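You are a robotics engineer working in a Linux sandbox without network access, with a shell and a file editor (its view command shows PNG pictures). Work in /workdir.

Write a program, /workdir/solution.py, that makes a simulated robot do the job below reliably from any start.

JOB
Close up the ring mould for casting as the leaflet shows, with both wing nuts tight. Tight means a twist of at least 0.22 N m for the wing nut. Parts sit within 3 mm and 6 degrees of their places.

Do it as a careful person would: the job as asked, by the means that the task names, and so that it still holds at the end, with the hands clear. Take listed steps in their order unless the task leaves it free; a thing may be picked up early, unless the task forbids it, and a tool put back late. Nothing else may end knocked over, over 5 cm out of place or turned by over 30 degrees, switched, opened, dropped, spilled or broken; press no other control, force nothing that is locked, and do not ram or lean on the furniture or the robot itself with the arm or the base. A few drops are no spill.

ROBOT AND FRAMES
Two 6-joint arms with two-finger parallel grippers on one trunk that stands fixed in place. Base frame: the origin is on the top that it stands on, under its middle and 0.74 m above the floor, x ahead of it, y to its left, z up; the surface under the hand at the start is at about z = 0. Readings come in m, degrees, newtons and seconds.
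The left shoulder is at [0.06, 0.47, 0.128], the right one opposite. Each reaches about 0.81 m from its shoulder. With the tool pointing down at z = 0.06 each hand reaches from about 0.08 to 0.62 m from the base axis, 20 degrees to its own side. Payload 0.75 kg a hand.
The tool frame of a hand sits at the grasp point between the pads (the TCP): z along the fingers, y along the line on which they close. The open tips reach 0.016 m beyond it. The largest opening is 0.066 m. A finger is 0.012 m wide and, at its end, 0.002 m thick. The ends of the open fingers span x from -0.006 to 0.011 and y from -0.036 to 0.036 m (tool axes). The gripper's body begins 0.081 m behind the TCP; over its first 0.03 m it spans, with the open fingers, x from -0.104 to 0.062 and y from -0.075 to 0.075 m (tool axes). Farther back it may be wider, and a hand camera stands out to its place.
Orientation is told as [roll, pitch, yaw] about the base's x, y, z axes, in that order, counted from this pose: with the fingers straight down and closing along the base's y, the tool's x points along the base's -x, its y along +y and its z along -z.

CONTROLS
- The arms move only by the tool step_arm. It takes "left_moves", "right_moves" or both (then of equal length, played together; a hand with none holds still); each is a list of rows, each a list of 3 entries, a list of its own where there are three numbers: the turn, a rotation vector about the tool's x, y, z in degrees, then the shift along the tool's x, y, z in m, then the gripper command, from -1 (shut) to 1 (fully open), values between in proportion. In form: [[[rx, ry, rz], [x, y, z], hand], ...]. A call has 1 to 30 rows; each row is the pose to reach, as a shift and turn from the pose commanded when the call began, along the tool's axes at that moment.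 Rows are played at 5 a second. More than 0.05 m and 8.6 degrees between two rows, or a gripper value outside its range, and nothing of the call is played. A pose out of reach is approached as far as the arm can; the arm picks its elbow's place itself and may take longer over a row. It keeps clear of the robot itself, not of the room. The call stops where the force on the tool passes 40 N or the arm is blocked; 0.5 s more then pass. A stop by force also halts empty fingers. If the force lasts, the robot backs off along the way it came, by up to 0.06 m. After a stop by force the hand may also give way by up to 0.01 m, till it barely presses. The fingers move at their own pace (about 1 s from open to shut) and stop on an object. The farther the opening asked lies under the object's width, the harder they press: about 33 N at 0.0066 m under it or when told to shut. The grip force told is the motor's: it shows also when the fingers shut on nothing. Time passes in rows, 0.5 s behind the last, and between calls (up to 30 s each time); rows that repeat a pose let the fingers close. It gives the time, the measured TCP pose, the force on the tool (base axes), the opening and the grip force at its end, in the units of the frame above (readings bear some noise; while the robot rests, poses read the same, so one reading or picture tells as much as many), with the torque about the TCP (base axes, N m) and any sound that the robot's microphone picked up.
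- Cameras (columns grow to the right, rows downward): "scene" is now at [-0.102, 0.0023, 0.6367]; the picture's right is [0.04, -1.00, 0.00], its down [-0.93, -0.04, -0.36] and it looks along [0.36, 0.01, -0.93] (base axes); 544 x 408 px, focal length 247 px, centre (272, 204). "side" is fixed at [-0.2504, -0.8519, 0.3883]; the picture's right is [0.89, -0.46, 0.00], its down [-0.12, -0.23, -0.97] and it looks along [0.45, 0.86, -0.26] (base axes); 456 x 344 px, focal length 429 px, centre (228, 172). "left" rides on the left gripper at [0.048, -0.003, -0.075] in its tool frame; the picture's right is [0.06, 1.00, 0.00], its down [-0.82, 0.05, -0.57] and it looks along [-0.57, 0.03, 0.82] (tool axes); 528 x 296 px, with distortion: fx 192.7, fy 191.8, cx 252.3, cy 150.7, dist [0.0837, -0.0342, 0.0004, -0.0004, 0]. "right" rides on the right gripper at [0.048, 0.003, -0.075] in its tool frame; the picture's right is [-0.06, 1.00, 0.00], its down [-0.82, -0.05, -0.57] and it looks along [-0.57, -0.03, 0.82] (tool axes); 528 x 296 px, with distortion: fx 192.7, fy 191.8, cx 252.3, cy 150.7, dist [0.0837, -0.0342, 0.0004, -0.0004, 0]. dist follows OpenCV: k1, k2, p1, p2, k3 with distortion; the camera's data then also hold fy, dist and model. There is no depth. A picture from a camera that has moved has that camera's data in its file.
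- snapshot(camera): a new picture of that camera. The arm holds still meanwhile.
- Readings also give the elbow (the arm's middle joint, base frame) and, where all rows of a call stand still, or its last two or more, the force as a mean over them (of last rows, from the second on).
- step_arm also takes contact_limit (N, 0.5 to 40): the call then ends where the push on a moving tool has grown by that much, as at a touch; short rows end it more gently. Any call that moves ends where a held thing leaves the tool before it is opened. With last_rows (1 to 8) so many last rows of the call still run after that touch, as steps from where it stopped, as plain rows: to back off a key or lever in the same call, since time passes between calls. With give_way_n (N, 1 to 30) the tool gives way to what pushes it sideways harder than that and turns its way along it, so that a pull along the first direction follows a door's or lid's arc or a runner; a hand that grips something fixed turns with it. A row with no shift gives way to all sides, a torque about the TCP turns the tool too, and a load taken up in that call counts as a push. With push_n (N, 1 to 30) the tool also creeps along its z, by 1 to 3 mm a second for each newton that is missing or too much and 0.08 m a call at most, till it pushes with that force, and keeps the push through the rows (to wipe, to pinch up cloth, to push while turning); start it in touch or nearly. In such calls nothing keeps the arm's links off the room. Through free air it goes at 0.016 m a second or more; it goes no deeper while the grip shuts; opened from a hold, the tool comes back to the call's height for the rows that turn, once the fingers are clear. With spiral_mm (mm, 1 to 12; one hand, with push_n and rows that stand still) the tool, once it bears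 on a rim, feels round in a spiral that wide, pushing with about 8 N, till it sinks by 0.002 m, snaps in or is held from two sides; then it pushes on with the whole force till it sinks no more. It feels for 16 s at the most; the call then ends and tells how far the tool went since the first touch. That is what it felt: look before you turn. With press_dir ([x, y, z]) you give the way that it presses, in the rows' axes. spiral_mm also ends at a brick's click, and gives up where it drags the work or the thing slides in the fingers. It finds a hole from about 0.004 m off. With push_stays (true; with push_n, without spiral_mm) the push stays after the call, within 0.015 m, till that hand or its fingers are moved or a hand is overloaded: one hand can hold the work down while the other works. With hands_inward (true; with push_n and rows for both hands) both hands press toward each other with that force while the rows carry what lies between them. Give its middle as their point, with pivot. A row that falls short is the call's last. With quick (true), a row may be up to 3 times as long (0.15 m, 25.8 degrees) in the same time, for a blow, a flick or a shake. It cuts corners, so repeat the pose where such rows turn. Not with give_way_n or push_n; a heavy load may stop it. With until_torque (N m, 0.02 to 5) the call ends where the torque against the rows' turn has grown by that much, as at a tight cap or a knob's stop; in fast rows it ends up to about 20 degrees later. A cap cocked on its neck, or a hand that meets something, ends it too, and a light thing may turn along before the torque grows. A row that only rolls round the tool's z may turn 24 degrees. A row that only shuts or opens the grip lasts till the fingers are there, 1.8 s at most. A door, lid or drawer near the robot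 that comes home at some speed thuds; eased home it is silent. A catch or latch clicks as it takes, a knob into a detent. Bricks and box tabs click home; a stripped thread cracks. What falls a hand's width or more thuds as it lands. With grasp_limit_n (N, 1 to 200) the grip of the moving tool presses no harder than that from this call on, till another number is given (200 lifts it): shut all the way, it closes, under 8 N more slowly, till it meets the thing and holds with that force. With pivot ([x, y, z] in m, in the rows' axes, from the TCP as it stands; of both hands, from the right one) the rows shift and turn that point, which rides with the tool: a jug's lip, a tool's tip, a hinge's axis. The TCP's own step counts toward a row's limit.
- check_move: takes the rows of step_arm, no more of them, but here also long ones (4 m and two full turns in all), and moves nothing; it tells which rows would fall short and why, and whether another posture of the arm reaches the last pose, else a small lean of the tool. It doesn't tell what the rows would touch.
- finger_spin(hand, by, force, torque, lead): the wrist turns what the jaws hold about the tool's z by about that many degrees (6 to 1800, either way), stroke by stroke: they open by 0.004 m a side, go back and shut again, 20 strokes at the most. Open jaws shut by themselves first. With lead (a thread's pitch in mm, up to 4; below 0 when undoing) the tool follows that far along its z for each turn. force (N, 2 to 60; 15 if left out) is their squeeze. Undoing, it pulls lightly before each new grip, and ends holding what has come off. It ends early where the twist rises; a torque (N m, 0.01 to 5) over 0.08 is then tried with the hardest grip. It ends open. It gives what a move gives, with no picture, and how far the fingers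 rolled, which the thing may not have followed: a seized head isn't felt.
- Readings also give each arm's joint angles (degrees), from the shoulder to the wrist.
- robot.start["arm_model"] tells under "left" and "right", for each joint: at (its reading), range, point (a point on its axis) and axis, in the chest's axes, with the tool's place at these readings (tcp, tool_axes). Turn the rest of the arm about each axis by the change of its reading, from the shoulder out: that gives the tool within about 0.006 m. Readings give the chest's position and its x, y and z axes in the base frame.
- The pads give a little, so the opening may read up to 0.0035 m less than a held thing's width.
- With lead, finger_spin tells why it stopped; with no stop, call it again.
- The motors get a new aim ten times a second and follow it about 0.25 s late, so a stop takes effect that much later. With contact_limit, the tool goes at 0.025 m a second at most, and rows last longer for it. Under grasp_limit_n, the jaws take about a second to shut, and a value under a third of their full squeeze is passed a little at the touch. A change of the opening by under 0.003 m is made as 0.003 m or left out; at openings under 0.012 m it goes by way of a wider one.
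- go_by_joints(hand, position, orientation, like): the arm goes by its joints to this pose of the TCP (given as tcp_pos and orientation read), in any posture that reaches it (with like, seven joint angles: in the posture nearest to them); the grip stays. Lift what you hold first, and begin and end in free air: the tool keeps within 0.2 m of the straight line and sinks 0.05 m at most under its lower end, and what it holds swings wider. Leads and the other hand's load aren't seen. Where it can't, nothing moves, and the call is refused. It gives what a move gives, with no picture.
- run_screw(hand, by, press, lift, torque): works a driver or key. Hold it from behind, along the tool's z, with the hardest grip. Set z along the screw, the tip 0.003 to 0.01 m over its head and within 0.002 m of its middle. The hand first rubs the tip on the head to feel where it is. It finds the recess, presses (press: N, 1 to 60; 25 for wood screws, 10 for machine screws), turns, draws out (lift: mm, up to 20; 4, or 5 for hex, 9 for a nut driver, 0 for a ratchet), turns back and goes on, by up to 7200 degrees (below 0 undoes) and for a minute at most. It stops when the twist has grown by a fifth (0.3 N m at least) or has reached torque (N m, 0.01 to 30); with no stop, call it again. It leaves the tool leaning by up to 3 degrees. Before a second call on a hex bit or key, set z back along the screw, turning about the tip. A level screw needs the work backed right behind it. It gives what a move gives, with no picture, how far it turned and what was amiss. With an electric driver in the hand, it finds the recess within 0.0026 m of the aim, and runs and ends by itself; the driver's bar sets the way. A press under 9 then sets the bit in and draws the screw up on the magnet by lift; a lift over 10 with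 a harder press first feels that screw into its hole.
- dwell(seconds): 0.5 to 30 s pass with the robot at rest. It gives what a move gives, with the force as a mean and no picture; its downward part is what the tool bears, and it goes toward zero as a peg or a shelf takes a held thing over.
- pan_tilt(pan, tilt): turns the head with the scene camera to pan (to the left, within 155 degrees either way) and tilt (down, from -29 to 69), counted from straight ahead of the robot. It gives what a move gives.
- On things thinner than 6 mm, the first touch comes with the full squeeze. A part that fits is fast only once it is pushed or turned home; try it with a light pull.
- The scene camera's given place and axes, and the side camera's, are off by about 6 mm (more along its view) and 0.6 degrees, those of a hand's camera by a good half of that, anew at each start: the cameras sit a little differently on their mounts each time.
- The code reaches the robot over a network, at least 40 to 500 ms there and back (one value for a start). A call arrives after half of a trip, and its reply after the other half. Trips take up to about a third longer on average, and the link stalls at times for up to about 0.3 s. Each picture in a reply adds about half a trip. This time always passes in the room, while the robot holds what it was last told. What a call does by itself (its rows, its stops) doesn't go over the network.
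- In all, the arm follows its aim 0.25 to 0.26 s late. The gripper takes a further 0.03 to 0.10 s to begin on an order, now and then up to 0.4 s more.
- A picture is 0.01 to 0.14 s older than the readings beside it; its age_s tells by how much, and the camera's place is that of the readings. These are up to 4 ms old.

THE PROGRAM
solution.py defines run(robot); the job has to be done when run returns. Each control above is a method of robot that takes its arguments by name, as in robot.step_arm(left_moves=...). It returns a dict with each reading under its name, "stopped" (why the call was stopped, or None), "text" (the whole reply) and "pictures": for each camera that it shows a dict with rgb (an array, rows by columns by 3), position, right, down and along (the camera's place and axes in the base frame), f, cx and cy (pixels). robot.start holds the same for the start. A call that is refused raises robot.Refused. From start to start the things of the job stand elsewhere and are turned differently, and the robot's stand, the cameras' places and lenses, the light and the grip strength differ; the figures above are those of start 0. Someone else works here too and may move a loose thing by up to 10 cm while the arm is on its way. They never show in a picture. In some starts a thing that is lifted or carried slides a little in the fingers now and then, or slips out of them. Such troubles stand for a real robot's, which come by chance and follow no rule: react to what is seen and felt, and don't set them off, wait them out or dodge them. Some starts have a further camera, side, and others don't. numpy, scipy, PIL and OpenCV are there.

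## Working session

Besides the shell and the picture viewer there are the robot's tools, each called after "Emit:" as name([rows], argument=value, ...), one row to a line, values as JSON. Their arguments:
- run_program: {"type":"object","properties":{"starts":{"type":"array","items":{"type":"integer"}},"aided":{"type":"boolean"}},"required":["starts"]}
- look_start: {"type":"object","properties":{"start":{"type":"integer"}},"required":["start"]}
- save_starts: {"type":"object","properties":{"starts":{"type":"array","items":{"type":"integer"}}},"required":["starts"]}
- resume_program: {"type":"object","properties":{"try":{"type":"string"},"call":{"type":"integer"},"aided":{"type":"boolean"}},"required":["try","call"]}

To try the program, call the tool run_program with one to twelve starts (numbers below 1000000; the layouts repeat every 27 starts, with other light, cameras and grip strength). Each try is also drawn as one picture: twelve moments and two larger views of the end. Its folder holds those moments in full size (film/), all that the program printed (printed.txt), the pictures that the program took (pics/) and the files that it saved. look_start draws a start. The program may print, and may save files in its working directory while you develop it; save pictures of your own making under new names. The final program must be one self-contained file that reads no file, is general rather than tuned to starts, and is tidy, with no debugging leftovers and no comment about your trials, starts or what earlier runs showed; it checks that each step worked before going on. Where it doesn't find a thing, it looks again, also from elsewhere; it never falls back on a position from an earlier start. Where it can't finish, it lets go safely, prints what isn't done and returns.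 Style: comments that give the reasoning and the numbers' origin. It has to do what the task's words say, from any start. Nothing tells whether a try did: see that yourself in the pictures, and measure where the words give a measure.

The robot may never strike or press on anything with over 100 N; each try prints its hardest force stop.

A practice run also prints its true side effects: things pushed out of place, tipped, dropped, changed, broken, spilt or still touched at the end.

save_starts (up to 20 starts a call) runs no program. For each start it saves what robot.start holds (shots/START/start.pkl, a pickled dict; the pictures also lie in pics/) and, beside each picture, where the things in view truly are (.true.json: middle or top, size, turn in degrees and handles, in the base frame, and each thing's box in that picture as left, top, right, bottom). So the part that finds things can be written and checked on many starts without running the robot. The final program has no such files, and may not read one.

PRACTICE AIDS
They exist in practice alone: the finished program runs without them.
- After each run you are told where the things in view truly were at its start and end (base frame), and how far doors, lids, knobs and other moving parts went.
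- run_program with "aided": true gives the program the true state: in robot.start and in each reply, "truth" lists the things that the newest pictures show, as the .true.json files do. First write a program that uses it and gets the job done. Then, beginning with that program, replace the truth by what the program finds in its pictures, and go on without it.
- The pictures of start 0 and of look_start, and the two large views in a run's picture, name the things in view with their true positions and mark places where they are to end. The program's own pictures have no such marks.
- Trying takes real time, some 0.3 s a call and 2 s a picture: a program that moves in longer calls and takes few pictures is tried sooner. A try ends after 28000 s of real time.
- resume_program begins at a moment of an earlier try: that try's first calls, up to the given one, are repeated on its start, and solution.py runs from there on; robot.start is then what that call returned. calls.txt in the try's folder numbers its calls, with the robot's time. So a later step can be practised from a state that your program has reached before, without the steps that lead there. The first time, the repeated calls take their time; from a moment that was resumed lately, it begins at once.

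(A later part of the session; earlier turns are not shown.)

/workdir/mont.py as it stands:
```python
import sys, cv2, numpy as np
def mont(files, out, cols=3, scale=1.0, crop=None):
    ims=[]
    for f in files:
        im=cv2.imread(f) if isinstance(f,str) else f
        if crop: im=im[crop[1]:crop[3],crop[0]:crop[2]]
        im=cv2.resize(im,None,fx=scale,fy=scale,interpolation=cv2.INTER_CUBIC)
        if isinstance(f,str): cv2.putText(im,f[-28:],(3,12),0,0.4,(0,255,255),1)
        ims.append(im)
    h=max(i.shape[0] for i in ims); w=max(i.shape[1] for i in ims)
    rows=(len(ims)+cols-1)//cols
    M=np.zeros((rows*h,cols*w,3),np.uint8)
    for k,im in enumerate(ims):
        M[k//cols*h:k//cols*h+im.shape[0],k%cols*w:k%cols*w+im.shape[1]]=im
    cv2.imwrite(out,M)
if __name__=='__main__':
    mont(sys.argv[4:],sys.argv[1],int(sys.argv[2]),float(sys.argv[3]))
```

```bash
cd /workdir && cat src/30_view.py src/40_chain.py src/45_hand.py src/60_finding.py
```

```text
# ---------------------------------------------------------------- pictures

TWIST_STEPS = [from_twist(row * 1e-5) for row in np.eye(6)]  # for numerical derivatives


class View:
    """A picture with its lens and the camera's pose (x right, y down, z along the view)."""

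    def __init__(self, picture):
        self.rgb = picture["rgb"].astype(np.float32)
        self.height, self.width = self.rgb.shape[:2]
        self.camera = pose(picture["position"], squared_up(np.c_[picture["right"], picture["down"], picture["along"]]))
        self.focal = np.array([picture["f"], picture.get("fy", picture["f"])])
        self.centre = np.array([picture["cx"], picture["cy"]])
        self.bend = np.array(picture.get("dist", np.zeros(5)), float)
        self.blind = np.zeros((self.height, self.width), np.float32)  # 1 where the robot is in the way
        self._evidence = {}

    def project(self, points):
        """Pixels of points in the camera's frame."""
        depth = np.maximum(points[..., 2], 1e-3)
        x, y = points[..., 0] / depth, points[..., 1] / depth
        r2 = np.minimum(x * x + y * y, 2.6)  # beyond the picture's corners the polynomial folds back
        k1, k2, p1, p2, _ = self.bend
        scale = 1 + k1 * r2 + k2 * r2 * r2
        return np.stack([x * scale + 2 * p1 * x * y + p2 * (r2 + 2 * x * x),
                         y * scale + 2 * p2 * x * y + p1 * (r2 + 2 * y * y)], -1) * self.focal + self.centre

    def pixels(self, points):
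        """Pixels of points in the base frame."""
        return self.project(carry(inverse(self.camera), points))

    def on_level(self, pixels, height):
        """Where the rays of these pixels meet a level plane."""
        pixels = np.asarray(pixels, float).reshape(-1, 2)
        rays = np.c_[(pixels - self.centre) / self.focal, np.ones(len(pixels))]
        for _ in range(10):
            rays[:, :2] += (pixels - self.project(rays)) / self.focal
        rays = rays @ self.camera[:3, :3].T
        return self.camera[:3, 3] + rays * ((height - self.camera[2, 3]) / rays[:, 2])[:, None]

    def sample(self, pixels, image=None):
        """Interpolated values at an array (rows, columns, 2) of pixels."""
        return cv2.remap(self.rgb if image is None else image, pixels.astype(np.float32), None, cv2.INTER_LINEAR,
                         borderMode=cv2.BORDER_REPLICATE)

    def shows(self, pixels):
        """Whether the pixels lie in the picture and off the robot."""
        u, v = np.round(np.clip(pixels, -1e4, 1e4)).astype(int).T
        inside = (u > 2) & (u < self.width - 3) & (v > 2) & (v < self.height - 3)
        return (inside & (self.blind[np.clip(v, 0, self.height - 1), np.clip(u, 0, self.width - 1)] < 0.5)).T

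    def evidence(self, spread):
        """For eight directions, how clearly (0 to 1) such an edge passes within `spread` pixels."""
        if spread not in self._evidence:
            smooth = cv2.GaussianBlur(self.rgb, (0, 0), 0.8)
            gx, gy = cv2.Sobel(smooth, -1, 1, 0) / 8, cv2.Sobel(smooth, -1, 0, 1) / 8
            xx, xy, yy = (gx * gx).sum(2), (gx * gy).sum(2), (gy * gy).sum(2)
            maps = []
            for a in np.arange(8) * np.pi / 8:
                c, s = np.cos(a), np.sin(a)
                across = np.sqrt(np.maximum(c * c * xx + 2 * c * s * xy + s * s * yy, 0))
                along = np.sqrt(np.maximum(s * s * xx - 2 * c * s * xy + c * c * yy, 0))
                # The grain gives about 1.5 grey levels a pixel; a faint true edge about 6.
                slope = np.maximum(across - 1.5 * along - 1.5, 0)
                strength = (slope / (slope + 6)).astype(np.float32)
                if spread:
                    disc = cv2.getStructuringElement(cv2.MORPH_ELLIPSE, (2 * spread + 1,) * 2)
                    strength = cv2.GaussianBlur(cv2.dilate(strength, disc), (0, 0), spread / 2)
                maps.append(strength)
            self._evidence[spread] = np.array(maps, np.float16)
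        return self._evidence[spread]

    def rate(self, frames, edges, spread=0, par=0.3):
        """How well the edges fit the picture at each of these poses in the camera's frame.

        Hidden samples count as `par`, which is taken off, so that they are neither gain nor loss.
        """
        marks = []
        for chunk in np.array_split(np.asarray(frames), 1 + len(frames) * len(edges) // 300000):
            turned = chunk[:, :3, :3].transpose(0, 2, 1)
            points, ways = edges[:, :3] @ turned + chunk[:, None, :3, 3], edges[:, 3:] @ turned
            pixels = self.project(points)
            flat = ways[..., :2] * points[..., 2:] - points[..., :2] * ways[..., 2:]
            direction = np.round(np.arctan2(flat[..., 0], -flat[..., 1]) * 8 / np.pi).astype(int) % 8
            u = np.clip(np.round(pixels[..., 0]), 0, self.width - 1).astype(int)
            v = np.clip(np.round(pixels[..., 1]), 0, self.height - 1).astype(int)
            shown = self.shows(pixels) & (points[..., 2] > 0.02)
            marks.append(((self.evidence(spread)[direction, v, u].astype(float) - par) * shown).mean(1))
        return np.concatenate(marks)

    def trace(self, frame, edges, reach):
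        """Looks across each edge sample, up to `reach` pixels, for the nearest clear step in colour.

        Returns the samples' points that found one, the steps' pixels and the directions across.
        """
        points = carry(frame, edges[:, :3])
        pixels = self.project(points)
        shown = self.shows(pixels) & (points[:, 2] > 0.02)
        edges, pixels = edges[shown], pixels[shown]
        if not len(edges):
            return np.zeros((0, 3)), np.zeros((0, 2)), np.zeros((0, 2))
        along = self.project(carry(frame, edges[:, :3] + 1e-4 * edges[:, 3:])) - pixels
        along /= norm(along, axis=1)[:, None] + 1e-12
        across = np.c_[along[:, 1], -along[:, 0]]
        steps = np.arange(-reach - 2, reach + 2.01, 0.5)
        path = pixels[:, None] + steps[None, :, None] * across[:, None]
        profile = sum(self.sample(path + k * along[:, None]) for k in (-1, 0, 1)) / 3
        slope = 2 * norm(gaussian_filter1d(profile, 1.4, axis=1, order=1, mode="nearest"), axis=2)
        middle = slope[:, 1:-1]
        is_peak = (middle >= slope[:, :-2]) & (middle > slope[:, 2:]) & (np.abs(steps[1:-1]) <= reach)
        merit = is_peak * np.sqrt(middle) * np.exp(-0.5 * (steps[1:-1] / reach) ** 2)
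        rows, best = np.arange(len(edges)), merit.argmax(1) + 1
        before, top, after = slope[rows, best - 1], slope[rows, best], slope[rows, best + 1]
        offset = steps[best] + 0.25 * (before - after) / np.minimum(before - 2 * top + after, -1e-6)
        found = (merit.max(1) > 0) & (top > 4)
        return edges[found, :3], (pixels + offset[:, None] * across)[found], across[found]


def leeway(tilt, spin, side, lift):
    """Covariance of a twist that may be off so far: about x and y, about z (degrees), along x and y, along z (mm)."""
    return np.diag(np.r_[np.radians([tilt, tilt, spin]), np.array([side, side, lift]) * MM] ** 2)


def refine(sights, start, prior, covariance, reaches=(4, 3, 2, 2)):
    """Fits a pose to the edges in one or more pictures, holding it near `prior` as firmly as `covariance` says.

    Each sight is (view, camera's pose, edge samples), the camera in the same frame as the pose.
    Returns the pose, the information that the pictures gave on it and the share of samples that agree.
    """
    frame, stiffness = start, np.linalg.inv(covariance)
    for reach in reaches:
        traced = [(view, inverse(camera), *view.trace(inverse(camera) @ frame, edges, reach))
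                  for view, camera, edges in sights]

        def misses(trial):
            return np.concatenate([((view.project(carry(back @ trial, points)) - pixels) * across).sum(1)
                                   for view, back, points, pixels, across in traced])

        for _ in range(3):
            miss = misses(frame)
            slopes = np.stack([(misses(frame @ step) - miss) / 1e-5 for step in TWIST_STEPS], 1)
            # A true edge lies within about half a pixel; Cauchy weights drop the others.
            weight = 4 / (1 + (miss / max(reach / 4, 0.4)) ** 2)
            information = slopes.T @ (slopes * weight[:, None])
            pull = slopes.T @ (weight * miss) + stiffness @ to_twist(inverse(prior) @ frame)
            frame = frame @ from_twist(-np.linalg.solve(information + stiffness, pull))
    shown = sum(view.shows(view.project(carry(inverse(camera) @ frame, edges[:, :3]))).sum()
                for view, camera, edges in sights)
    return frame, information, (np.abs(misses(frame)) < 0.7).sum() / max(shown, 12)


class Fit(NamedTuple):
    frame: np.ndarray
    information: np.ndarray
    share: float  # of the edge samples in view that lie on an edge of the picture
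    mark: float  # see View.rate


def locate(view, camera, shape, prior, covariance, trials, spread=2, keep=3, hiders=()):
    """Finds a shape's pose in one picture: rates the trial poses, refines the best few and takes the best.

    `hiders` are other solids that may stand in the way, in the same frame as camera and poses.
    """
    def edges_at(frame):
        edges = shape.seen_from(carry(inverse(frame), camera[:3, 3]))
        for solid in hiders:
            edges = edges[~solid.hides(carry(frame, edges[:, :3]), camera[:3, 3], 1.5 * MM)]
        return edges

    trials, back, fits = np.asarray(trials), inverse(camera), []
    probes = edges_at(prior)
    if len(probes) < 6:
        return Fit(prior, np.zeros((6, 6)), 0.0, -1.0)
    marks = view.rate(back @ trials, probes, spread)
    for _ in range(min(keep, len(trials))):
        best = trials[marks.argmax()]
        # The next trial has to differ from this one by some pixels.
        pixels = view.project(probes[::5, :3] @ (back @ trials)[:, :3, :3].transpose(0, 2, 1) + (back @ trials)[:, None, :3, 3])
        marks[norm(pixels - pixels[marks.argmax()], axis=2).mean(1) < 2 * spread] = -9
        edges = edges_at(best)
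        if len(edges) >= 6:
            frame, information, share = refine([(view, camera, edges)], best, prior, covariance,
                                               (2 * spread, spread + 1, 2, 2))
            fits.append(Fit(frame, information, share, view.rate([back @ frame], edges)[0]))
    return max(fits, key=lambda fit: fit.mark, default=Fit(prior, np.zeros((6, 6)), 0.0, -1.0))


def trials_near(frame, covariance, count):
    """Poses drawn round this one, as far off as the covariance of its twist allows."""
    twists = np.random.default_rng(0).multivariate_normal(np.zeros(6), covariance, count, method="eigh")
    steps = np.tile(np.eye(4), (count, 1, 1))
    steps[:, :3, :3], steps[:, :3, 3] = Rotation.from_rotvec(twists[:, :3]).as_matrix(), twists[:, 3:]
    steps[0] = np.eye(4)
    return frame @ steps


# ---------------------------------------------------------------- the arm's build


class Chain:
    """Six joints: azimuth, upper arm and elbow in one upright plane, then a wrist whose three axes meet.

    The angles are counted from the arm stretched out along x; the elbow is up and the wrist bends down.
    """

    AXES = np.array([Z, Y, Y, X, Y, X])
    TOOL = turn(Y, 90)  # from the last link, which points along its x, to the tool, which points along its z

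    def __init__(self, model, chest):
        real = [0, 1, 3, 4, 5, 6]  # the model's third joint doesn't turn
        points = np.array(model["point"])[real] + chest
        tool = pose(np.add(model["tcp"], chest), squared_up(np.transpose(model["tool_axes"])))
        self.shoulder = points[1]
        self.upper, self.fore, self.hand = norm(np.diff([*points[[1, 2, 4]], tool[:3, 3]], axis=0), axis=1)
        angles = self.solve(tool)
        axes = [link[:3, :3] @ axis for link, axis in zip(self.links(angles), self.AXES)]
        sense = np.sign((axes * np.array(model["axis"])[real]).sum(1))
        travel = np.radians(np.array(model["range"])[real] - np.array(model["at"])[real, None])
        self.low, self.high = np.sort(angles[:, None] + sense[:, None] * travel, axis=1).T
        self.low[[2, 4]] = np.radians(12)  # a straight elbow or wrist can't steer the tool

    def links(self, angles):
        """The frames of the six links, each at its joint, and of the tool."""
        frames = [pose(self.shoulder)]
        for axis, angle, length in zip(self.AXES, angles, (0, 0, self.upper, self.fore, 0, 0)):
            frames.append(frames[-1] @ from_twist(np.r_[axis * angle, length, 0, 0]))
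        return frames[1:] + [frames[-1] @ shift(self.hand) @ self.TOOL]

    def tool(self, angles):
        return self.links(angles)[-1]

    def solve(self, tools):
        """The joint angles for a tool pose, or for an array of them; out of reach, the elbow is straight."""
        x, y, z = (tools[..., :3, 3] - self.hand * tools[..., :3, 2] - self.shoulder).T
        span = np.sqrt(x * x + y * y + z * z)
        azimuth = np.arctan2(y, x)
        elbow = np.arccos(np.clip((span ** 2 - self.upper ** 2 - self.fore ** 2) / (2 * self.upper * self.fore), -1, 1))
        upper = -np.arcsin(z / span) - np.arctan2(self.fore * np.sin(elbow), self.upper + self.fore * np.cos(elbow))
        forearm = Rotation.from_euler("ZY", np.stack([azimuth, upper + elbow], -1))
        wrist = forearm.inv() * Rotation.from_matrix(tools[..., :3, :3] @ self.TOOL[:3, :3].T)
        return np.concatenate([np.stack([azimuth, upper, elbow], -1), wrist.as_euler("XYX")], -1)

    def room(self, angles):
        """How many degrees the joint nearest to its limit has left."""
        return np.degrees(np.minimum(angles - self.low, self.high - angles).min(-1))


# ---------------------------------------------------------------- the hand and its camera

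WIDEST = 66 * MM
# From the tool to its camera, as the data sheet gives it: place, the picture's right, and its view.
MOUNTS = {"left": from_twist([-0.49015, -0.46196, 1.45945, 0.048, -0.00288, -0.0751]),
          "right": from_twist([-0.46916, -0.49799, 1.57445, 0.048, 0.00288, -0.0751])}
MOUNT_LEEWAY = leeway(0.25, 0.25, 2, 5)  # the cameras sit so far off, most of it along the view

# Corners of the finger at +y in the tool's frame (mm, y counted from half the opening), triangulated
# from the hand's pictures: its inner face from root to tip, then its back from tip to root.
FINGER = np.array([[-26.3, 6.8, -53.3], [-1.7, 0.1, 16.0], [5.8, 0.1, 16.0], [8.0, 1.1, 17.3], [20.2, 27.2, -43.4]])
KNUCKLE = np.array([[8.4, 6.5, -41.9], [19.4, 8.05, -53.7]])
TIP = 16 * MM  # how far the finger tips reach beyond the TCP
PAD_X = 2 * MM  # the middle of the tips' width


def both_fingers(points, opening):
    return [(points * MM + Y * opening / 2) * [1, side, 1] for side in (1, -1)]


def finger_edges(opening):
    edges = []
    for (root, near, far, tip, back), knuckle in zip(both_fingers(FINGER, opening), both_fingers(KNUCKLE, opening)):
        edges += [line(far, near, 4, 0.25), line(near, root, 30, 0.04), line(tip, tip + 0.9 * (back - tip), 24, 0.04),
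                  line(*knuckle, 8, 0.1)]
    return np.vstack(edges)


def finger_mask(view, mount, opening):
    """The pixels of a hand's picture that its own fingers cover."""
    mask = np.zeros((view.height, view.width), np.uint8)
    for corners, side in zip(both_fingers(FINGER, opening), (1, -1)):
        outline = view.project(carry(inverse(mount), corners))
        far = outline[-1] + (600 * side, -40)  # the finger's carriage fills the picture's lower corner
        cv2.fillPoly(mask, [np.round([*outline, far, (far[0], 900), (outline[0, 0], 900)]).astype(np.int32)], 1)
    return cv2.dilate(mask, np.ones((5, 5))).astype(np.float32)


def fit_mount(view, side):
    """Where the camera truly sits, from its picture of the wide open fingers: pose, covariance and the fit's share."""
    edges, mount = finger_edges(WIDEST), MOUNTS[side]
    # The tool is fitted in the frame of the camera, so that the camera's leeway has to be carried over.
    across = adjoint(mount)
    covariance = across @ MOUNT_LEEWAY @ across.T
    trials = trials_near(inverse(mount), 2.5 * covariance, 3000)
    fit = locate(view, np.eye(4), Shape([], [edges]), inverse(mount), covariance, trials)
    back = adjoint(fit.frame)
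    return inverse(fit.frame), back @ np.linalg.inv(fit.information / 4 + np.linalg.inv(covariance)) @ back.T, fit.share


# ---------------------------------------------------------------- finding things on the mat

AREA = np.array([[-0.1, -0.58], [0.62, 0.6]])  # the part of the table in front of the robot


def cover(view, solids, grow):
    """The pixels that these solids cover when they are grown by so much."""
    mask = np.zeros((view.height, view.width), np.uint8)
    for solid in solids:
        grown = Solid(inverse(view.camera) @ solid.frame, solid.half + grow, solid.is_round)
        points = skin([grown], max(grown.half.min() / 2, grown.half.max() / 8))
        pixels = view.project(points[points[:, 2] > 0.02])
        if len(pixels):
            cv2.fillConvexPoly(mask, cv2.convexHull(np.round(pixels).astype(np.int32)), 1)
    return mask > 0


class Colours:
    """A picture sorted into green mat and bare things, these into dark, light and warm (brass, wood).

    `fine` is the distance at which its camera shows the parts well enough to tell them apart.
    """

    def __init__(self, view, hiders, fine=0.25):
        self.view, self.fine = view, fine
        self.hidden = cover(view, hiders, 4 * MM) | (view.blind > 0.5)
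        red, green, blue = cv2.GaussianBlur(view.rgb, (0, 0), 0.6).transpose(2, 0, 1)
        greenness = (green - red) / (green + red + 10)  # about 0.2 on the mat, in shadow too, and 0 on metal
        is_mat = cv2.erode(((greenness > 0.12) & (green > 50) & ~self.hidden).astype(np.uint8), np.ones((3, 3))) > 0
        mat, bright = (np.median(greenness[is_mat]), np.median(green[is_mat])) if is_mat.sum() > 500 else (0.2, 130)
        light = np.clip((red / bright - 0.68) / 0.15, 0, 1)  # black steel has 0.6 at most, bright steel 0.9 at least
        warm = np.clip(((red - blue) / (red + blue + 10) - 0.14) / 0.08, 0, 1)
        # Brass that mirrors the mat is a dark olive.
        self.bare = np.clip(1.6 - 2.2 * greenness / mat, 0, 1) * (1 - warm * (1 - light))
        glare = np.clip((red - 235) / 15, 0, 1)  # it takes the colour out of brass
        self.tones = {"dark": self.bare * (1 - light), "light": self.bare * light * (1 - warm),
                      "warm": self.bare * light * np.maximum(warm, glare), "any": self.bare}
        # What stands on the table is seen against the mat, not against wall or floor.
        table = np.zeros(is_mat.shape, np.uint8)
        if is_mat.any():
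            cv2.fillConvexPoly(table, cv2.convexHull(cv2.findNonZero(is_mat.astype(np.uint8))), 1)
        self.hidden |= table == 0
        self.hidden[[0, -1]] = self.hidden[:, [0, -1]] = True

    def likeness(self, tone, face, surround, spots):
        """For each spot, how well the face has this tone and its surround the mat's, and what share of it is in view."""
        frames = inverse(self.view.camera) @ spots
        places = []
        for points in (face, surround):
            pixels = self.view.project(points @ frames[:, :3, :3].transpose(0, 2, 1) + frames[:, None, :3, 3])
            pixels = np.clip(np.round(pixels), 0, [self.view.width - 1, self.view.height - 1]).astype(int)
            places.append((pixels[..., 1], pixels[..., 0]))
        (inner, outer), image = places, self.tones[tone]
        share = 1 - self.hidden[inner].mean(1)
        # A known neighbour may stand in the surround, but not one of the same tone: the face might be its rim.
        amiss = np.where(self.hidden[outer], image[outer], self.bare[outer]).mean(1)
        return (image[inner] * ~self.hidden[inner]).mean(1) / np.maximum(share, 0.3) - 1.3 * amiss, share

    def judge(self, thing, others=()):
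        """The thing as it fits this picture best near its place, and the weight of this picture's word on it."""
        rest, spot, eye = thing.rest, thing.spot, self.view.camera[:3, 3]
        distance = norm(thing.middle - eye)
        if distance > 1.7 * self.fine or not self.view.shows(self.view.pixels(carry(spot, rest.face))).any():
            return thing, 0.0
        face, surround = carry(spot, rest.face), carry(spot, rest.surround)
        behind = eye + (surround - eye) * (eye[2] / (eye[2] - surround[:, 2:]))
        free, clear = np.ones(len(face), bool), np.ones(len(surround), bool)
        for solid in solids_of(others):
            free &= ~solid.hides(face, eye, 2 * MM)
        for solid in solids_of([thing, *others]):
            clear &= ~solid.hides(behind, eye, 0.3 * MM)
        if free.mean() < 0.6 or clear.mean() < 0.2:
            return thing, 0.0
        # Right under the hand, bright steel mirrors the dark hand; but from so near, the shape tells enough.
        tone = "any" if thing.kind.tone == "light" and distance < 0.17 else thing.kind.tone
        probes = tone, rest.face[free], rest.surround[clear]
        share = self.likeness(*probes, spot[None])[1][0] * free.mean()
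        for scale in (1.2, 0.5):
            trials = trials_near(spot, leeway(0, 4 * scale * (len(rest.yaws) > 1), scale * rest.step / MM, 0), 100)
            marks, shares = self.likeness(*probes, trials)
            best = np.argsort(-marks - 0.5 * shares)[:4]
            spot = nudged(spot, np.mean([gap_between(spot, trial) for trial in trials[best]], 0))
        weight = min((self.fine / distance) ** 3, 3) * np.clip((min(share, shares[best[0]]) - 0.6) / 0.35, 0, 1) ** 2
        # The edges tell the rests apart, which may be much alike in colour.
        frame = spot @ rest.frame
        edges = thing.kind.shape.seen_from(carry(inverse(frame), eye))
        sharpness = self.view.rate([inverse(self.view.camera) @ frame], edges, 1)[0]
        return Thing(thing.kind, frame, rest, max(marks[best[0]], 0) * (0.85 + 0.6 * sharpness)), weight

    def guesses(self, kind):
        """Things of this kind that the picture seems to show."""
        pixels = np.argwhere((self.tones[kind.tone] > 0.5) & ~self.hidden)[:, ::-1]
        for rest in kind.rests:
            seeds = self.view.on_level(pixels, rest.face[0, 2])
            seeds = seeds[((seeds[:, :2] > AREA[0]) & (seeds[:, :2] < AREA[1])).all(1)
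                          & (norm(seeds - self.view.camera[:3, 3], axis=1) < 1.5 * self.fine)]
            seeds = np.unique(np.round(seeds[:, :2] / rest.step), axis=0) * rest.step
            spots = np.tile([turn(Z, yaw) @ shift(*-rest.face[0, :2]) for yaw in rest.yaws], (len(seeds), 1, 1))
            spots[:, :2, 3] += np.repeat(seeds, len(rest.yaws), 0)
            for probes, least in ((6, 0.0), (20, 0.1), (90, 0.2)):  # a few probes rule out most poses
                marks, shares = self.likeness(kind.tone, rest.face[:probes], rest.surround[:probes], spots)
                likely = (marks > least) & (shares > 0.65)
                spots, marks = spots[likely], (marks + 0.5 * shares)[likely]
            for _ in range(kind.count + 3):
                if not len(spots):
                    break
                best = spots[marks.argmax()]
                thing, weight = self.judge(Thing(kind, best @ rest.frame, rest))
                if weight > 0.05 and thing.mark > 0.5:
                    yield thing
                apart = norm(spots[:, :2, 3] - best[:2, 3], axis=1) > rest.size / 3
                spots, marks = spots[apart], marks[apart]


def weighed(thing, pictures, others, mark, weight):
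    """The thing as all the pictures have it, counting in an earlier opinion of this mark and weight."""
    others = [other for other in others if not other.overlaps(thing)]
    seen = [(Thing(thing.kind, thing.frame, thing.rest, mark), weight)] + [colours.judge(thing, others) for colours in pictures]
    marks, weights = np.transpose([(one.mark, weight) for one, weight in seen])
    step = np.average([gap_between(thing.spot, one.spot) for one, _ in seen], 0, (weights * marks) ** 2 + 1e-9)
    return Thing(thing.kind, nudged(thing.spot, step) @ thing.rest.frame, thing.rest, np.average(marks, 0, weights))


def distinct(guesses):
    """The guesses that are worth keeping: of those that are much the same, the best."""
    kept = []
    for thing in sorted(guesses, key=lambda thing: -thing.mark):
        if thing.mark > 0.4 and not any(other.rest is thing.rest and norm(other.middle - thing.middle) < 5 * MM
                                        for other in kept):
            kept.append(thing)
    return kept


def best_of(things, wanted):
    """The surest things that can all be there, up to the wanted number of each kind."""
    chosen = []
    # Standing upright is the more likely, and a corner of a large thing may pass for a small one.
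    for thing in sorted(things, key=lambda t: -t.mark - 0.04 * (t.rest is t.kind.rests[0]) - (t.rest.size > 0.1)):
        if (thing.mark > 0.58 and sum(other.kind is thing.kind for other in chosen) < wanted[thing.kind]
                and not any(thing.overlaps(other) for other in chosen)):
            chosen.append(thing)
    return chosen


def close_fit(view, thing, covariance, hiders=()):
    """The thing's pose from its edges; the covariance is that of the twist of its spot on the table."""
    shape = thing.kind.shape.moved(thing.rest.frame)
    fit = locate(view, view.camera, shape, thing.spot, covariance, trials_near(thing.spot, covariance, 600), hiders=hiders)
    return fit._replace(frame=fit.frame @ thing.rest.frame)
```

```bash
cd /workdir && cat build.py dev/hooks.py dev/m1.py dev/t55.py dev/t51.py dev/t52.py dev/sum.sh; ls dev; nproc
```

```text
import glob,sys
src=''.join(open(f).read() for f in sorted(glob.glob('/workdir/src/*.py')))
open('/workdir/dev/lib.py','w').write(src)
if len(sys.argv)>1:
    open('/workdir/solution.py','w').write(src+''.join('\n\n'+open('/workdir/dev/'+f+'.py').read() for f in sys.argv[1:] if f!='final'))
LAST={}
_locate=locate
def locate(view,camera,shape,prior,*a,**k):
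    f=_locate(view,camera,shape,prior,*a,**k);LAST.update(view=view,fit=f,prior=prior,camera=camera.copy());LAST['all']=LAST.get('all',[])[-3:]+[f];return f
def short(t): return '%s%s(%.0f,%.0f)%.2f'%(t.kind.name.split()[-1][:4],'' if t.rest is t.kind.rests[0] else 'L',*t.middle[:2]*1e3,t.mark)
def fitlog(): f=LAST['fit'];return '%s sh %.2f mk %.2f'%(dm(gap_between(LAST['prior'],f.frame)),f.share,f.mark)
hook(Bench,'overview',after=lambda r,b,j,pan:log('overview',r,j.mould is not None and (j.mould[:3,3]*1e3,heading(j.mould)),[short(t) for t in j.others+j.loose]))
def a_sight(r,b,j,arm): log('  sight',arm.side,fitlog());keep('mould',r,LAST['camera'],LAST['fit'].frame,[plain(t) for t in j.fitted],plain(j.held),arm.lens,ROBOT.truth,j.mould)
hook(Bench,'sight_mould',after=a_sight)
def a_take(r,b,j,arm,view):
    log('  take_in',arm.side,arm.tool[:3,3],'%d/%d'%(len(j.loose),sum(j.wanted().values())),'%.1fs'%(time.process_time()-b),[short(t) for t in j.loose if t.mark<=SURE or (ROBOT.truth and 0)])
    keep('take',view,[plain(t) for t in j.loose],[plain(t) for t in j.fitted+j.others],ROBOT.truth,j.mould,[(s.frame,s.half,s.is_round) for o in j.arms for s in arm_solids(o,o is not arm)])
hook(Bench,'take_in',lambda *a:time.process_time(),a_take)
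hook(Bench,'travel')
hook(Bench,'survey',lambda j,*a:ROBOT.n,lambda r,b,j,*a:(b!=ROBOT.n and log('surveyed',[short(t) for t in j.loose]),j.held or checkpoint(j)))
def a_plan(r,b,j,kind,seats):
    log('PLAN',kind.name,r and '%s %.1f lean %.0f cost %.1f open %.0f %s -> %s%s'%(r.arm.side,r.mark,angle_between(r.grip.tool[:3,2],-Z),r.grip.cost,r.opening*1e3,short(r.thing),r.seat.frame[:3,3]*1e3,'' if r.seat.depth else ' STOPOVER'),'%.1fs'%(time.process_time()-b),'call',ROBOT.n)
hook(Planner,'choose',lambda *a,**k:time.process_time(),a_plan)
def a_again(r,b,j,arm,thing): log('  again',fitlog(),'from plan',dm(gap_between(thing.frame,r.frame)),tr(j,r.kind,r.frame))
hook(Fitter,'find_again',after=a_again)
hook(Fitter,'reach_in',after=lambda r,b,j,arm,tool:log('  reached' if r else '  REACH BLOCKED',err(arm,tool),arm.reads('contact_force')))
hook(Fitter,'pick',after=lambda r,b,j,p:log('  picked',p.arm.width,p.arm.reads('gripper_force'),'hold',dm(gap_between(inverse(p.grip.tool),j.held.frame))))
hook(Fitter,'check_hold')
def a_hold(r,b,j,arm,view,*a):
    log('  hold',dm(gap_between(arm.tool@b,arm.tool@j.held.frame)),arm.width,tr(j,j.held.kind,arm.tool@j.held.frame))
    keep('held',view,arm.lens,plain(j.held),b,arm.tool,ROBOT.truth,j.mould,None)
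hook(Fitter,'measure_hold',lambda j,*a:j.held.frame.copy(),a_hold)
hook(Fitter,'aim_at_stud',after=lambda r,b,j,arm,seat:log('  stud',fitlog(),(r.frame-seat.frame)[:2,3]*1e3))
hook(Fitter,'line_up',lambda *a:ROBOT.n,lambda r,b,j,arm,seat:log('  lined',ROBOT.n-b,j.offset(arm,seat)*1e3-[0,0,seat.depth*1e3]))
hook(Fitter,'lower',after=lambda r,b,j,arm,seat,*a:log('  lowered' if r else '  BLOCKED',j.offset(arm,seat)*1e3,arm.reads('contact_force')))
hook(Fitter,'start_thread',after=lambda r,b,j,arm,seat:log('  thread' if r else '  NO THREAD',j.offset(arm,seat)*1e3,arm.reads('contact_force'),arm.width,np.degrees(arm.angles[5])))
hook(Fitter,'insert');hook(Fitter,'fit');hook(Fitter,'set_down',after=lambda *a:log('  set down'))
def a_fit(r,b,j,arm,thing,doubt):
    log('  seat',fitlog(),tr(j,thing.kind,thing.frame),'t',ROBOT.t);keep('seat',LAST['view'],thing.kind.name,thing.frame,r.frame,ROBOT.truth,j.mould)
hook(Fitter,'fit_of',after=a_fit)
hook(Job,'do');hook(Job,'free_hand');hook(Job,'take_nut')
def a_turn(r,b,j,arm,nut,deg,**k):
    log('  turn %.0f j6 %.0f'%(deg,np.degrees(arm.angles[5])),'w',arm.width,'off',(arm.tool[:3,3]-nut.frame[:3,3])*1e3,'z %.1f'%((nut.frame[2,3]-j.mould[2,3])*1e3),'F',arm.reads('contact_force'),'Tz',arm.reads('torque')[2],'n',ROBOT.n)
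hook(Job,'turn_nut',after=a_turn)
hook(Job,'tighten',lambda j,nut:checkpoint(j,'tighten'),lambda r,b,j,nut:log('TIGHT',ROBOT.t))
def main(robot): real_run(robot)
from tools import *
S,L=pickle.load(open('runs/028_start20/log.pkl','rb'))
for i in (252,253,254,255,256,362,363,364):
    n,k,r=L[i]
    if n=='step_arm':
        ro,pi,ya=r['left_orientation'];T=hand_pose(r['left_tcp_pos'],ya,pi,ro);print(i,r['left_tcp_pos'],'closing',T[:3,1],'z',T[:3,2],'low',lowest(T[None],hand_points(.046))*1e3,r['left_contact_force'],r['left_torque'])
def fit(v,lens,kind,hold,pivot,slide,count):
    a=adjoint(inverse(hold)@PAD);d=a@np.diag(np.r_[np.radians([0.5,pivot,0.5]),np.array([slide,0.2,slide])*MM]**2)@a.T
    return locate(v,lens,kind.shape,hold,d,trials_near(hold,d,count),spread=1,keep=5)
ims=[]
for run in sorted(glob.glob('runs/028_*')):
  last=None
  for _,v,lens,held,b,tool,T,M,_ in kept(run,('held',)):
    h=unplain(held);kind=h.kind
    if kind is UPPER_HALF: continue
    def E(fr):
        c=carry(Wof(M)@tool@fr,Z*kind.height/2);t=min([t for t in T if KINDS.get(t['name']) is kind],key=lambda t:norm(t['centre']-c),default=None)
        x=tool[:3,0]*[1,1,0];x/=norm(x)
        return (np.nan,np.nan) if t is None else (((t['centre']-c)@x*1e3).round(1),((t['centre']-c)[2]*1e3).round(1))
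    first=last is None or last[0] is not kind or norm(last[1]-tool[:3,3])>.04;last=kind,tool[:3,3]
    if not first: continue
    f0=fit(v,lens,kind,h.frame,.5,.3,50);f=fit(v,lens,kind,h.frame,4,1.5,1500)
    print(run[-2:],kind.name[-5:],'lean %2.0f'%angle_between(tool[:3,2],-Z),'prior %5.1f %5.1f'%E(h.frame),'fit %5.1f %5.1f'%E(f.frame),'piv %5.1f'%np.degrees(gap_between(h.frame,f.frame)[1]),'%.2f %.2f | %.2f %.2f'%(f0.share,f0.mark,f.share,f.mark))
    if angle_between(tool[:3,2],-Z)>28 or (kind is BUSH and '7' in run[-1]): ims.append(show(v,[over(v,kind.shape,h.frame,camera=lens),over(v,kind.shape,f.frame,(0,255,0),lens)],None,300,text=run[-2:]))
mont(ims,'v/a.png',4)
from t50 import *
import t50
def mould_of(j):
    v=View(j.robot.start['pictures']['scene']);ahead=shift(0.18,0,MOULD_TOP)
    tr=[shift(x,y)@ahead for x,y in lattice(*[around(0.1,0.004)]*2)]
    f=locate(v,v.camera,LOWER_HALF,ahead,leeway(0.01,2,50,0.1),tr,spread=1);return Wof(f.frame)@f.frame,f.share
def flow(j,s):
    out=[]
    for step in STEPS:
        for n in range(8):
            seats=j.open_seats(step)
            if not seats or not any(t.kind is step.kind for t in j.loose): break
            t0=time.time()
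            try: p=j.choose(step.kind,seats)
            except Hitch as h: out.append('!!%s %s'%(h,[np.round(t.middle[:2],3) for t in j.loose if t.kind is step.kind]));j.loose=[t for t in j.loose if t.kind is not step.kind];break
            j.loose.remove(p.thing);k=p.thing.kind
            if p.seat.depth: j.fitted.append(Thing(k,p.seat.frame))
            else:
                rest=min(k.rests,key=lambda rest: abs(abs(rest.frame[2,:3]@p.seat.frame[2,:3])-1));j.loose.append(Thing(k,p.seat.frame,rest))
            lean=angle_between(p.grip.tool[:3,2],-Z)
            if lean>1 or not p.seat.depth or p.mark<-9: out.append('%s%s %s l%.0f m%.0f %.0fs'%('' if p.seat.depth else 'VIA(%.2f %.2f->%.2f %.2f) '%(*p.thing.middle[:2],*p.seat.frame[:2,3]),k.name.split()[-1],p.arm.side[0],lean,p.mark,time.time()-t0))
    return out
if __name__=='__main__':
  for s in map(int,sys.argv[1:]):
    for ly in ((0,45,90,135,180,270) if s in(4,7,20,21) else (0,)):
        t50.LY=ly;j,T=world(s);j.mould,sh=mould_of(j)
        print(s,ly,j.mould[:2,3],len(j.loose),flow(j,s),flush=True)
from t51 import *
def det(j,arm,tool,back,opening,solids):
    P=hand_points(opening);st=np.array([tool*(1-p)+back*p for p in (0,.3,.65,1)])
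    g=[(clearance(st,P,[s]).min(),np.round(s.frame[:3,3],3)) for s in solids];b=[(clearance(st[::3],BODY_SKIN,[s]).min(),np.round(s.frame[:3,3],3)) for s in solids]
    g=min(g,key=lambda x:x[0]);b=min(b,key=lambda x:x[0])
    return 'gap %.1f %s body %.1f %s room %.0f'%(g[0]*1e3,g[1],b[0]*1e3,b[1],arm.chain.room(arm.solve(np.array([tool,back]))).min())
_c=Job.choose
def ch(j,kind,seats):
    p=_c(j,kind,seats)
    if p.mark<-11:
        t=p.thing.frame@p.like@p.grip.tool;u=shift(z=.002)@p.seat.frame@p.grip.tool
        print('   ',kind.name,round(p.mark),p.thing.middle,'open',p.opening,'PICK',det(j,p.arm,t,t@BACK,p.opening,j.obstacles(p.thing)),'| PUT',det(j,p.arm,u,shift(z=p.seat.depth+HOVER)@u,p.grip.width+RELEASE,j.obstacles(p.thing)))
    return p
Job.choose=ch
for s in map(int,sys.argv[1:]):
    t50.LY=90;j,T=world(s);j.mould,sh=mould_of(j);print(s,j.mould[:2,3]);flow(j,s)
#!/bin/bash
for d in runs/$1_*; do echo "== $d"; grep -E "HITCH|BLOCKED|STOPOVER|NO THREAD|REFUSED|SOUND|Traceback|Error|END|STOPPED" $d/log.txt | grep -v "torque grew" | cut -c1-${2:-170}; done
__pycache__
bench0.py
cal4.pkl
cal6.pkl
ds.py
e0.py
e1.py
e2.py
e3.py
e4.py
e4b.py
e5.py
e6.py
e7.py
f9.pkl
fg.py
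fit4.pkl
geo.py
hooks.py
jl.py
kin.py
lib.py
m1.py
n1.py
n2.py
n3.py
n4.py
n5.py
old_80_job.txt
rec.py
rig.py
sum.sh
t1.py
t10.py
t11.py
t12.py
t13.py
t14.py
t15.py
t16.py
t17.py
t18.py
t19.py
t2.py
t20.py
t21.py
t22.py
t23.py
t24.py
t25.py
t26.py
t27.py
t28.py
t29.py
t3.py
t30.py
t31.py
t32.py
t33.py
t4.py
t40.py
t41.py
t42.py
t43.py
t44.py
t45.py
t46.py
t47.py
t48.py
t5.py
t50.py
t51.py
t52.py
t53.py
t54.py
t55.py
t6.py
t7.py
t8.py
t9.py
tools.py
2
```

```bash
cd /workdir && cat dev/rec.py dev/t50.py dev/tools.py dev/n4.py; df -h /workdir | tail -1; du -sh runs
```

```text
import pickle,time,traceback,os
np.set_printoptions(precision=2,suppress=True,linewidth=170)
KINDS={'dowel pin':PIN,'slot core':CORE,'upper mould half':UPPER_HALF,'pouring bush':BUSH,'thick washer':WASHER,'wing nut':NUT}
class Rec:
    """dev: records calls and replies"""
    def __init__(s,robot): s.r=robot;s.start=robot.start;s.Refused=robot.Refused;s.L=[];s.truth=robot.start.get('truth');s.n=0;s.t=0
    def __getattr__(s,n):
        def f(**k):
            try: r=getattr(s.r,n)(**k)
            except s.Refused as e: s.L.append((n,k,str(e)));log('REFUSED',n,e);raise
            s.n+=1;s.t=r.get('t',s.t);s.L.append((n,k,{a:b for a,b in r.items() if a!='pictures'}));s.truth=r.get('truth',s.truth)
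            if r.get('stopped'): log('STOPPED',n,r['stopped'])
            for key in r:
                if 'sound' in key or 'heard' in key: log('SOUND',key,r[key])
            return r
        return f
    def save(s): pickle.dump((dict(s.start),s.L),open('log.pkl','wb'))
LOG=open('log.txt','w');ROBOT=None
def log(*a): print(*a,file=LOG,flush=True)
def dm(t): return np.r_[np.degrees(t[:3]),t[3:]*1e3]
def err(arm,goal): return dm(gap_between(goal,arm.tool))
import gzip
KEEP=open('keep.pkl','wb')
def keep(tag,*a): pickle.dump((tag,)+tuple(slim(x) for x in a),KEEP);KEEP.flush()
def slim(x):
    if isinstance(x,View): return x.__dict__|{'_evidence':{},'rgb':x.rgb.astype(np.uint8),'blind':np.packbits(x.blind>0.5)}
    return x
def W(job):
    m=job.mould[:3,3];return pose([min((0.146,0.196),key=lambda x:abs(x-m[0])),min((-.05,0,.05),key=lambda x:abs(x-m[1])),MOULD_TOP])@inverse(job.mould)
def tr(job,kind,frame):
    """truth of the nearest such thing: offset of its middle from my estimate (mm), tilt"""
    c=carry(W(job)@frame,Z*kind.height/2)
    T=[t for t in ROBOT.truth or [] if KINDS.get(t['name']) is kind]
    if not T: return 'T-'
    t=min(T,key=lambda t:norm(np.array(t['centre'])-c))
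    return 'T%s tilt %s yaw %s'%(np.round((np.array(t['centre'])-c)*1e3,1),t['tilt'],t['yaw'])
def plain(t): return None if t is None else (t.kind.name,t.frame,t.kind.rests.index(t.rest),t.mark)
def unplain(p):
    if p is None: return None
    k={k.name:k for k in PARTS+OTHERS}[p[0]];return Thing(k,p[1],k.rests[p[2]],p[3])
def state(job):
    return dict(n=ROBOT.n,start=dict(job.robot.start),mould=job.mould,held=plain(job.held),last=job.last_place,
        lists={k:[plain(t) for t in getattr(job,k)] for k in('others','loose','fitted')},
        arms=[{k:(v.copy() if isinstance(v,np.ndarray) else list(v) if isinstance(v,list) else v) for k,v in a.__dict__.items() if k not in('robot','chain','reply')}|{'reply':{k:v for k,v in a.reply.items() if k!='pictures'}} for a in job.arms],
        vantages=[(job.arms.index(a),t,w.astype(np.float16)) for a,t,w in job.vantages])
def checkpoint(job,tag=''):
    log('CHECKPOINT',ROBOT.n,'t',ROBOT.t,tag);os.makedirs('cp',exist_ok=True);pickle.dump(state(job),open('cp/%d.pkl'%ROBOT.n,'wb'))
def restore(robot,path):
    S=pickle.load(open(path,'rb'));robot.start=S['start'];robot.n=S['n'];job=Job(robot);job.mould=S['mould'];job.held=unplain(S['held']);job.last_place=S['last']
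    for k,v in S['lists'].items(): setattr(job,k,[unplain(p) for p in v])
    for a,d in zip(job.arms,S['arms']): a.__dict__.update(d)
    job.vantages=[(job.arms[i],t,w.astype(float)) for i,t,w in S['vantages']];job.look_afresh()
    return job
def hook(cls,name,before=None,after=None):
    f=getattr(cls,name)
    def g(*a,**k):
        b=before(*a,**k) if before else None
        try: r=f(*a,**k)
        except Hitch as e:
            if not getattr(e,'told',0): log('HITCH in',name,':',e,'t',ROBOT.t,'call',ROBOT.n);e.told=1
            raise
        if after: after(r,b,*a,**k)
        return r
    setattr(cls,name,g)
real_run=run
def run(robot):
    global ROBOT
    r=ROBOT=Rec(robot);t0=time.time()
    try: main(r)
    except Exception: log(traceback.format_exc());print(traceback.format_exc()[-400:])
    finally:
        import resource;log('END t',r.t,'calls',r.n,'real',round(time.time()-t0),'cpu',round(time.process_time()),'MB',resource.getrusage(resource.RUSAGE_SELF).ru_maxrss//1024)
        r.save()
# offline: does a plan exist for every part in all layouts?
from tools import *
import json,time,lib
class R:
    pass
def truth(s):
    T={}
    for f in glob.glob(f'shots/{s}/pics/*.true.json'):
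        for t in json.load(open(f))['things']: T[(t['name'],tuple(t['centre']))]=t
    return list(T.values())
def world(s):
    r=R();r.start=pickle.load(open(f'shots/{s}/start.pkl','rb'));j=Job(r)
    T=truth(s)
    for t in T:
        c=t['centre'];k=KINDS.get(t['name'])
        if k:
            if t['tilt']>45:
                rest=k.rests[1];fr=shift(*c[:2])@turn(Z,t['yaw']+LY)@rest.frame
            else: rest=None;fr=shift(*c[:2])@turn(Z,t['yaw']-(90 if k in(CORE,UPPER_HALF) else 0))
            j.loose.append(Thing(k,fr,rest))
        elif t['name']=='dowel holder': j.others.append(Thing(HOLDER,shift(*c[:2])@turn(Z,t['yaw']-90)))
        elif 'ingot' in t['name']: j.others.append(Thing(INGOT,shift(*c[:2])@turn(Z,t['yaw']-90)))
        elif 'leaflet' in t['name']: j.others.append(Thing(LEAFLET,shift(*c[:2])))
    return j,T
LY=0
if __name__=='__main__':
  for s in (7,4,20,21):
    j,T=world(s);print(s,[t for t in T if t['tilt']>20 or 'leaf' in t['name']]);print(sorted(t['name'] for t in T))
import os,sys,pickle,glob;os.chdir('/workdir');sys.path[:0]=['/workdir','/workdir/dev']
from lib import *
from mont import mont
np.set_printoptions(precision=2,suppress=True,linewidth=170)
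def show(v,items,box=None,size=400,gamma=0.7,text=None):
    if box is None:
        uv=np.vstack([i[0] for i in items]);c=(uv.min(0)+uv.max(0))/2;r=max((uv.max(0)-uv.min(0)).max()/2+8,16);box=(c[0]-r,c[1]-r,2*r,2*r)
    if box=='all': box=(0,0,v.width,v.height)
    S=size/box[2];im=(255*(v.rgb[...,::-1]/255.)**gamma).astype(np.uint8)
    im=cv2.warpAffine(im,np.array([[S,0,-S*box[0]],[0,S,-S*box[1]]],float),(size,int(round(box[3]*S))),flags=cv2.INTER_CUBIC)
    for uv,col in items:
        for u in (uv-box[:2])*S:
            if np.all(abs(u)<3000): cv2.circle(im,(int(u[0]*8),int(u[1]*8)),9,col,-1,cv2.LINE_AA,3)
    if text: cv2.putText(im,str(text),(3,14),0,0.45,(0,255,255),1)
    return im
def over(v,shape,frame,col=(0,0,255),camera=None):
    camera=v.camera if camera is None else camera
    e=shape.seen_from(carry(inverse(frame),camera[:3,3]));return v.project(carry(inverse(camera)@frame,e[:,:3])),col
def unview(d):
    b=d['blind'];b=b if b.ndim==2 else np.unpackbits(b)[:d['height']*d['width']].reshape(d['height'],d['width'])
    v=View.__new__(View);v.__dict__.update(d|{'rgb':d['rgb'].astype(np.float32),'blind':b.astype(np.float32),'_evidence':{}});return v
def kept(run,tags=None):
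    f=open(glob.glob('runs/%03d_*/keep.pkl'%run)[0] if isinstance(run,int) else run+'/keep.pkl','rb')
    while True:
        try: o=pickle.load(f)
        except Exception: return
        for k in (o if isinstance(o,list) else [o]):
            if tags is None or k[0] in tags: yield tuple(unview(x) if isinstance(x,dict) and 'rgb' in x else x for x in k)
def crop(v,p,r=45,size=300,gamma=0.7,items=(),text=None):
    c=v.pixels(np.array(p,float));return show(v,list(items),(c[0]-r,c[1]-r,2*r,2*r),size,gamma,text)
KN={k.name:k for k in PARTS+OTHERS}
KINDS={'dowel pin':PIN,'slot core':CORE,'upper mould half':UPPER_HALF,'pouring bush':BUSH,'thick washer':WASHER,'wing nut':NUT}
def unplain(p): return None if p is None else Thing(KN[p[0]],p[1],KN[p[0]].rests[p[2]],p[3])
def Wof(M):
    m=M[:3,3];return pose([min((0.146,0.196),key=lambda x:abs(x-m[0])),min((-.05,0,.05),key=lambda x:abs(x-m[1])),MOULD_TOP])@inverse(M)
def dm(t): return np.r_[np.degrees(t[:3]),t[3:]*1e3]
def upright(T,M):
    "true upright things on the table, in the run's frame"
    out=[]
    for t in T:
        k=KINDS.get(t['name'])
        if k and t['tilt']<3 and t['foot_top_z'][0]<0.002: out.append(Thing(k,inverse(Wof(M))@shift(*t['centre'][:2])@turn(Z,t['yaw']-(90 if k in(CORE,UPPER_HALF) else 0))))
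    return out
def main(robot):
    job=restore(robot,'/workdir/runs/016_start9/cp/365.pkl')
    job.do(STEPS[5])
    for nut in job.fitted[-2:]: job.tighten(nut)
    job.clear_away();print(job.not_done())
/dev/vda        252G  4.8G   77G   6% /
3.0G	runs
```

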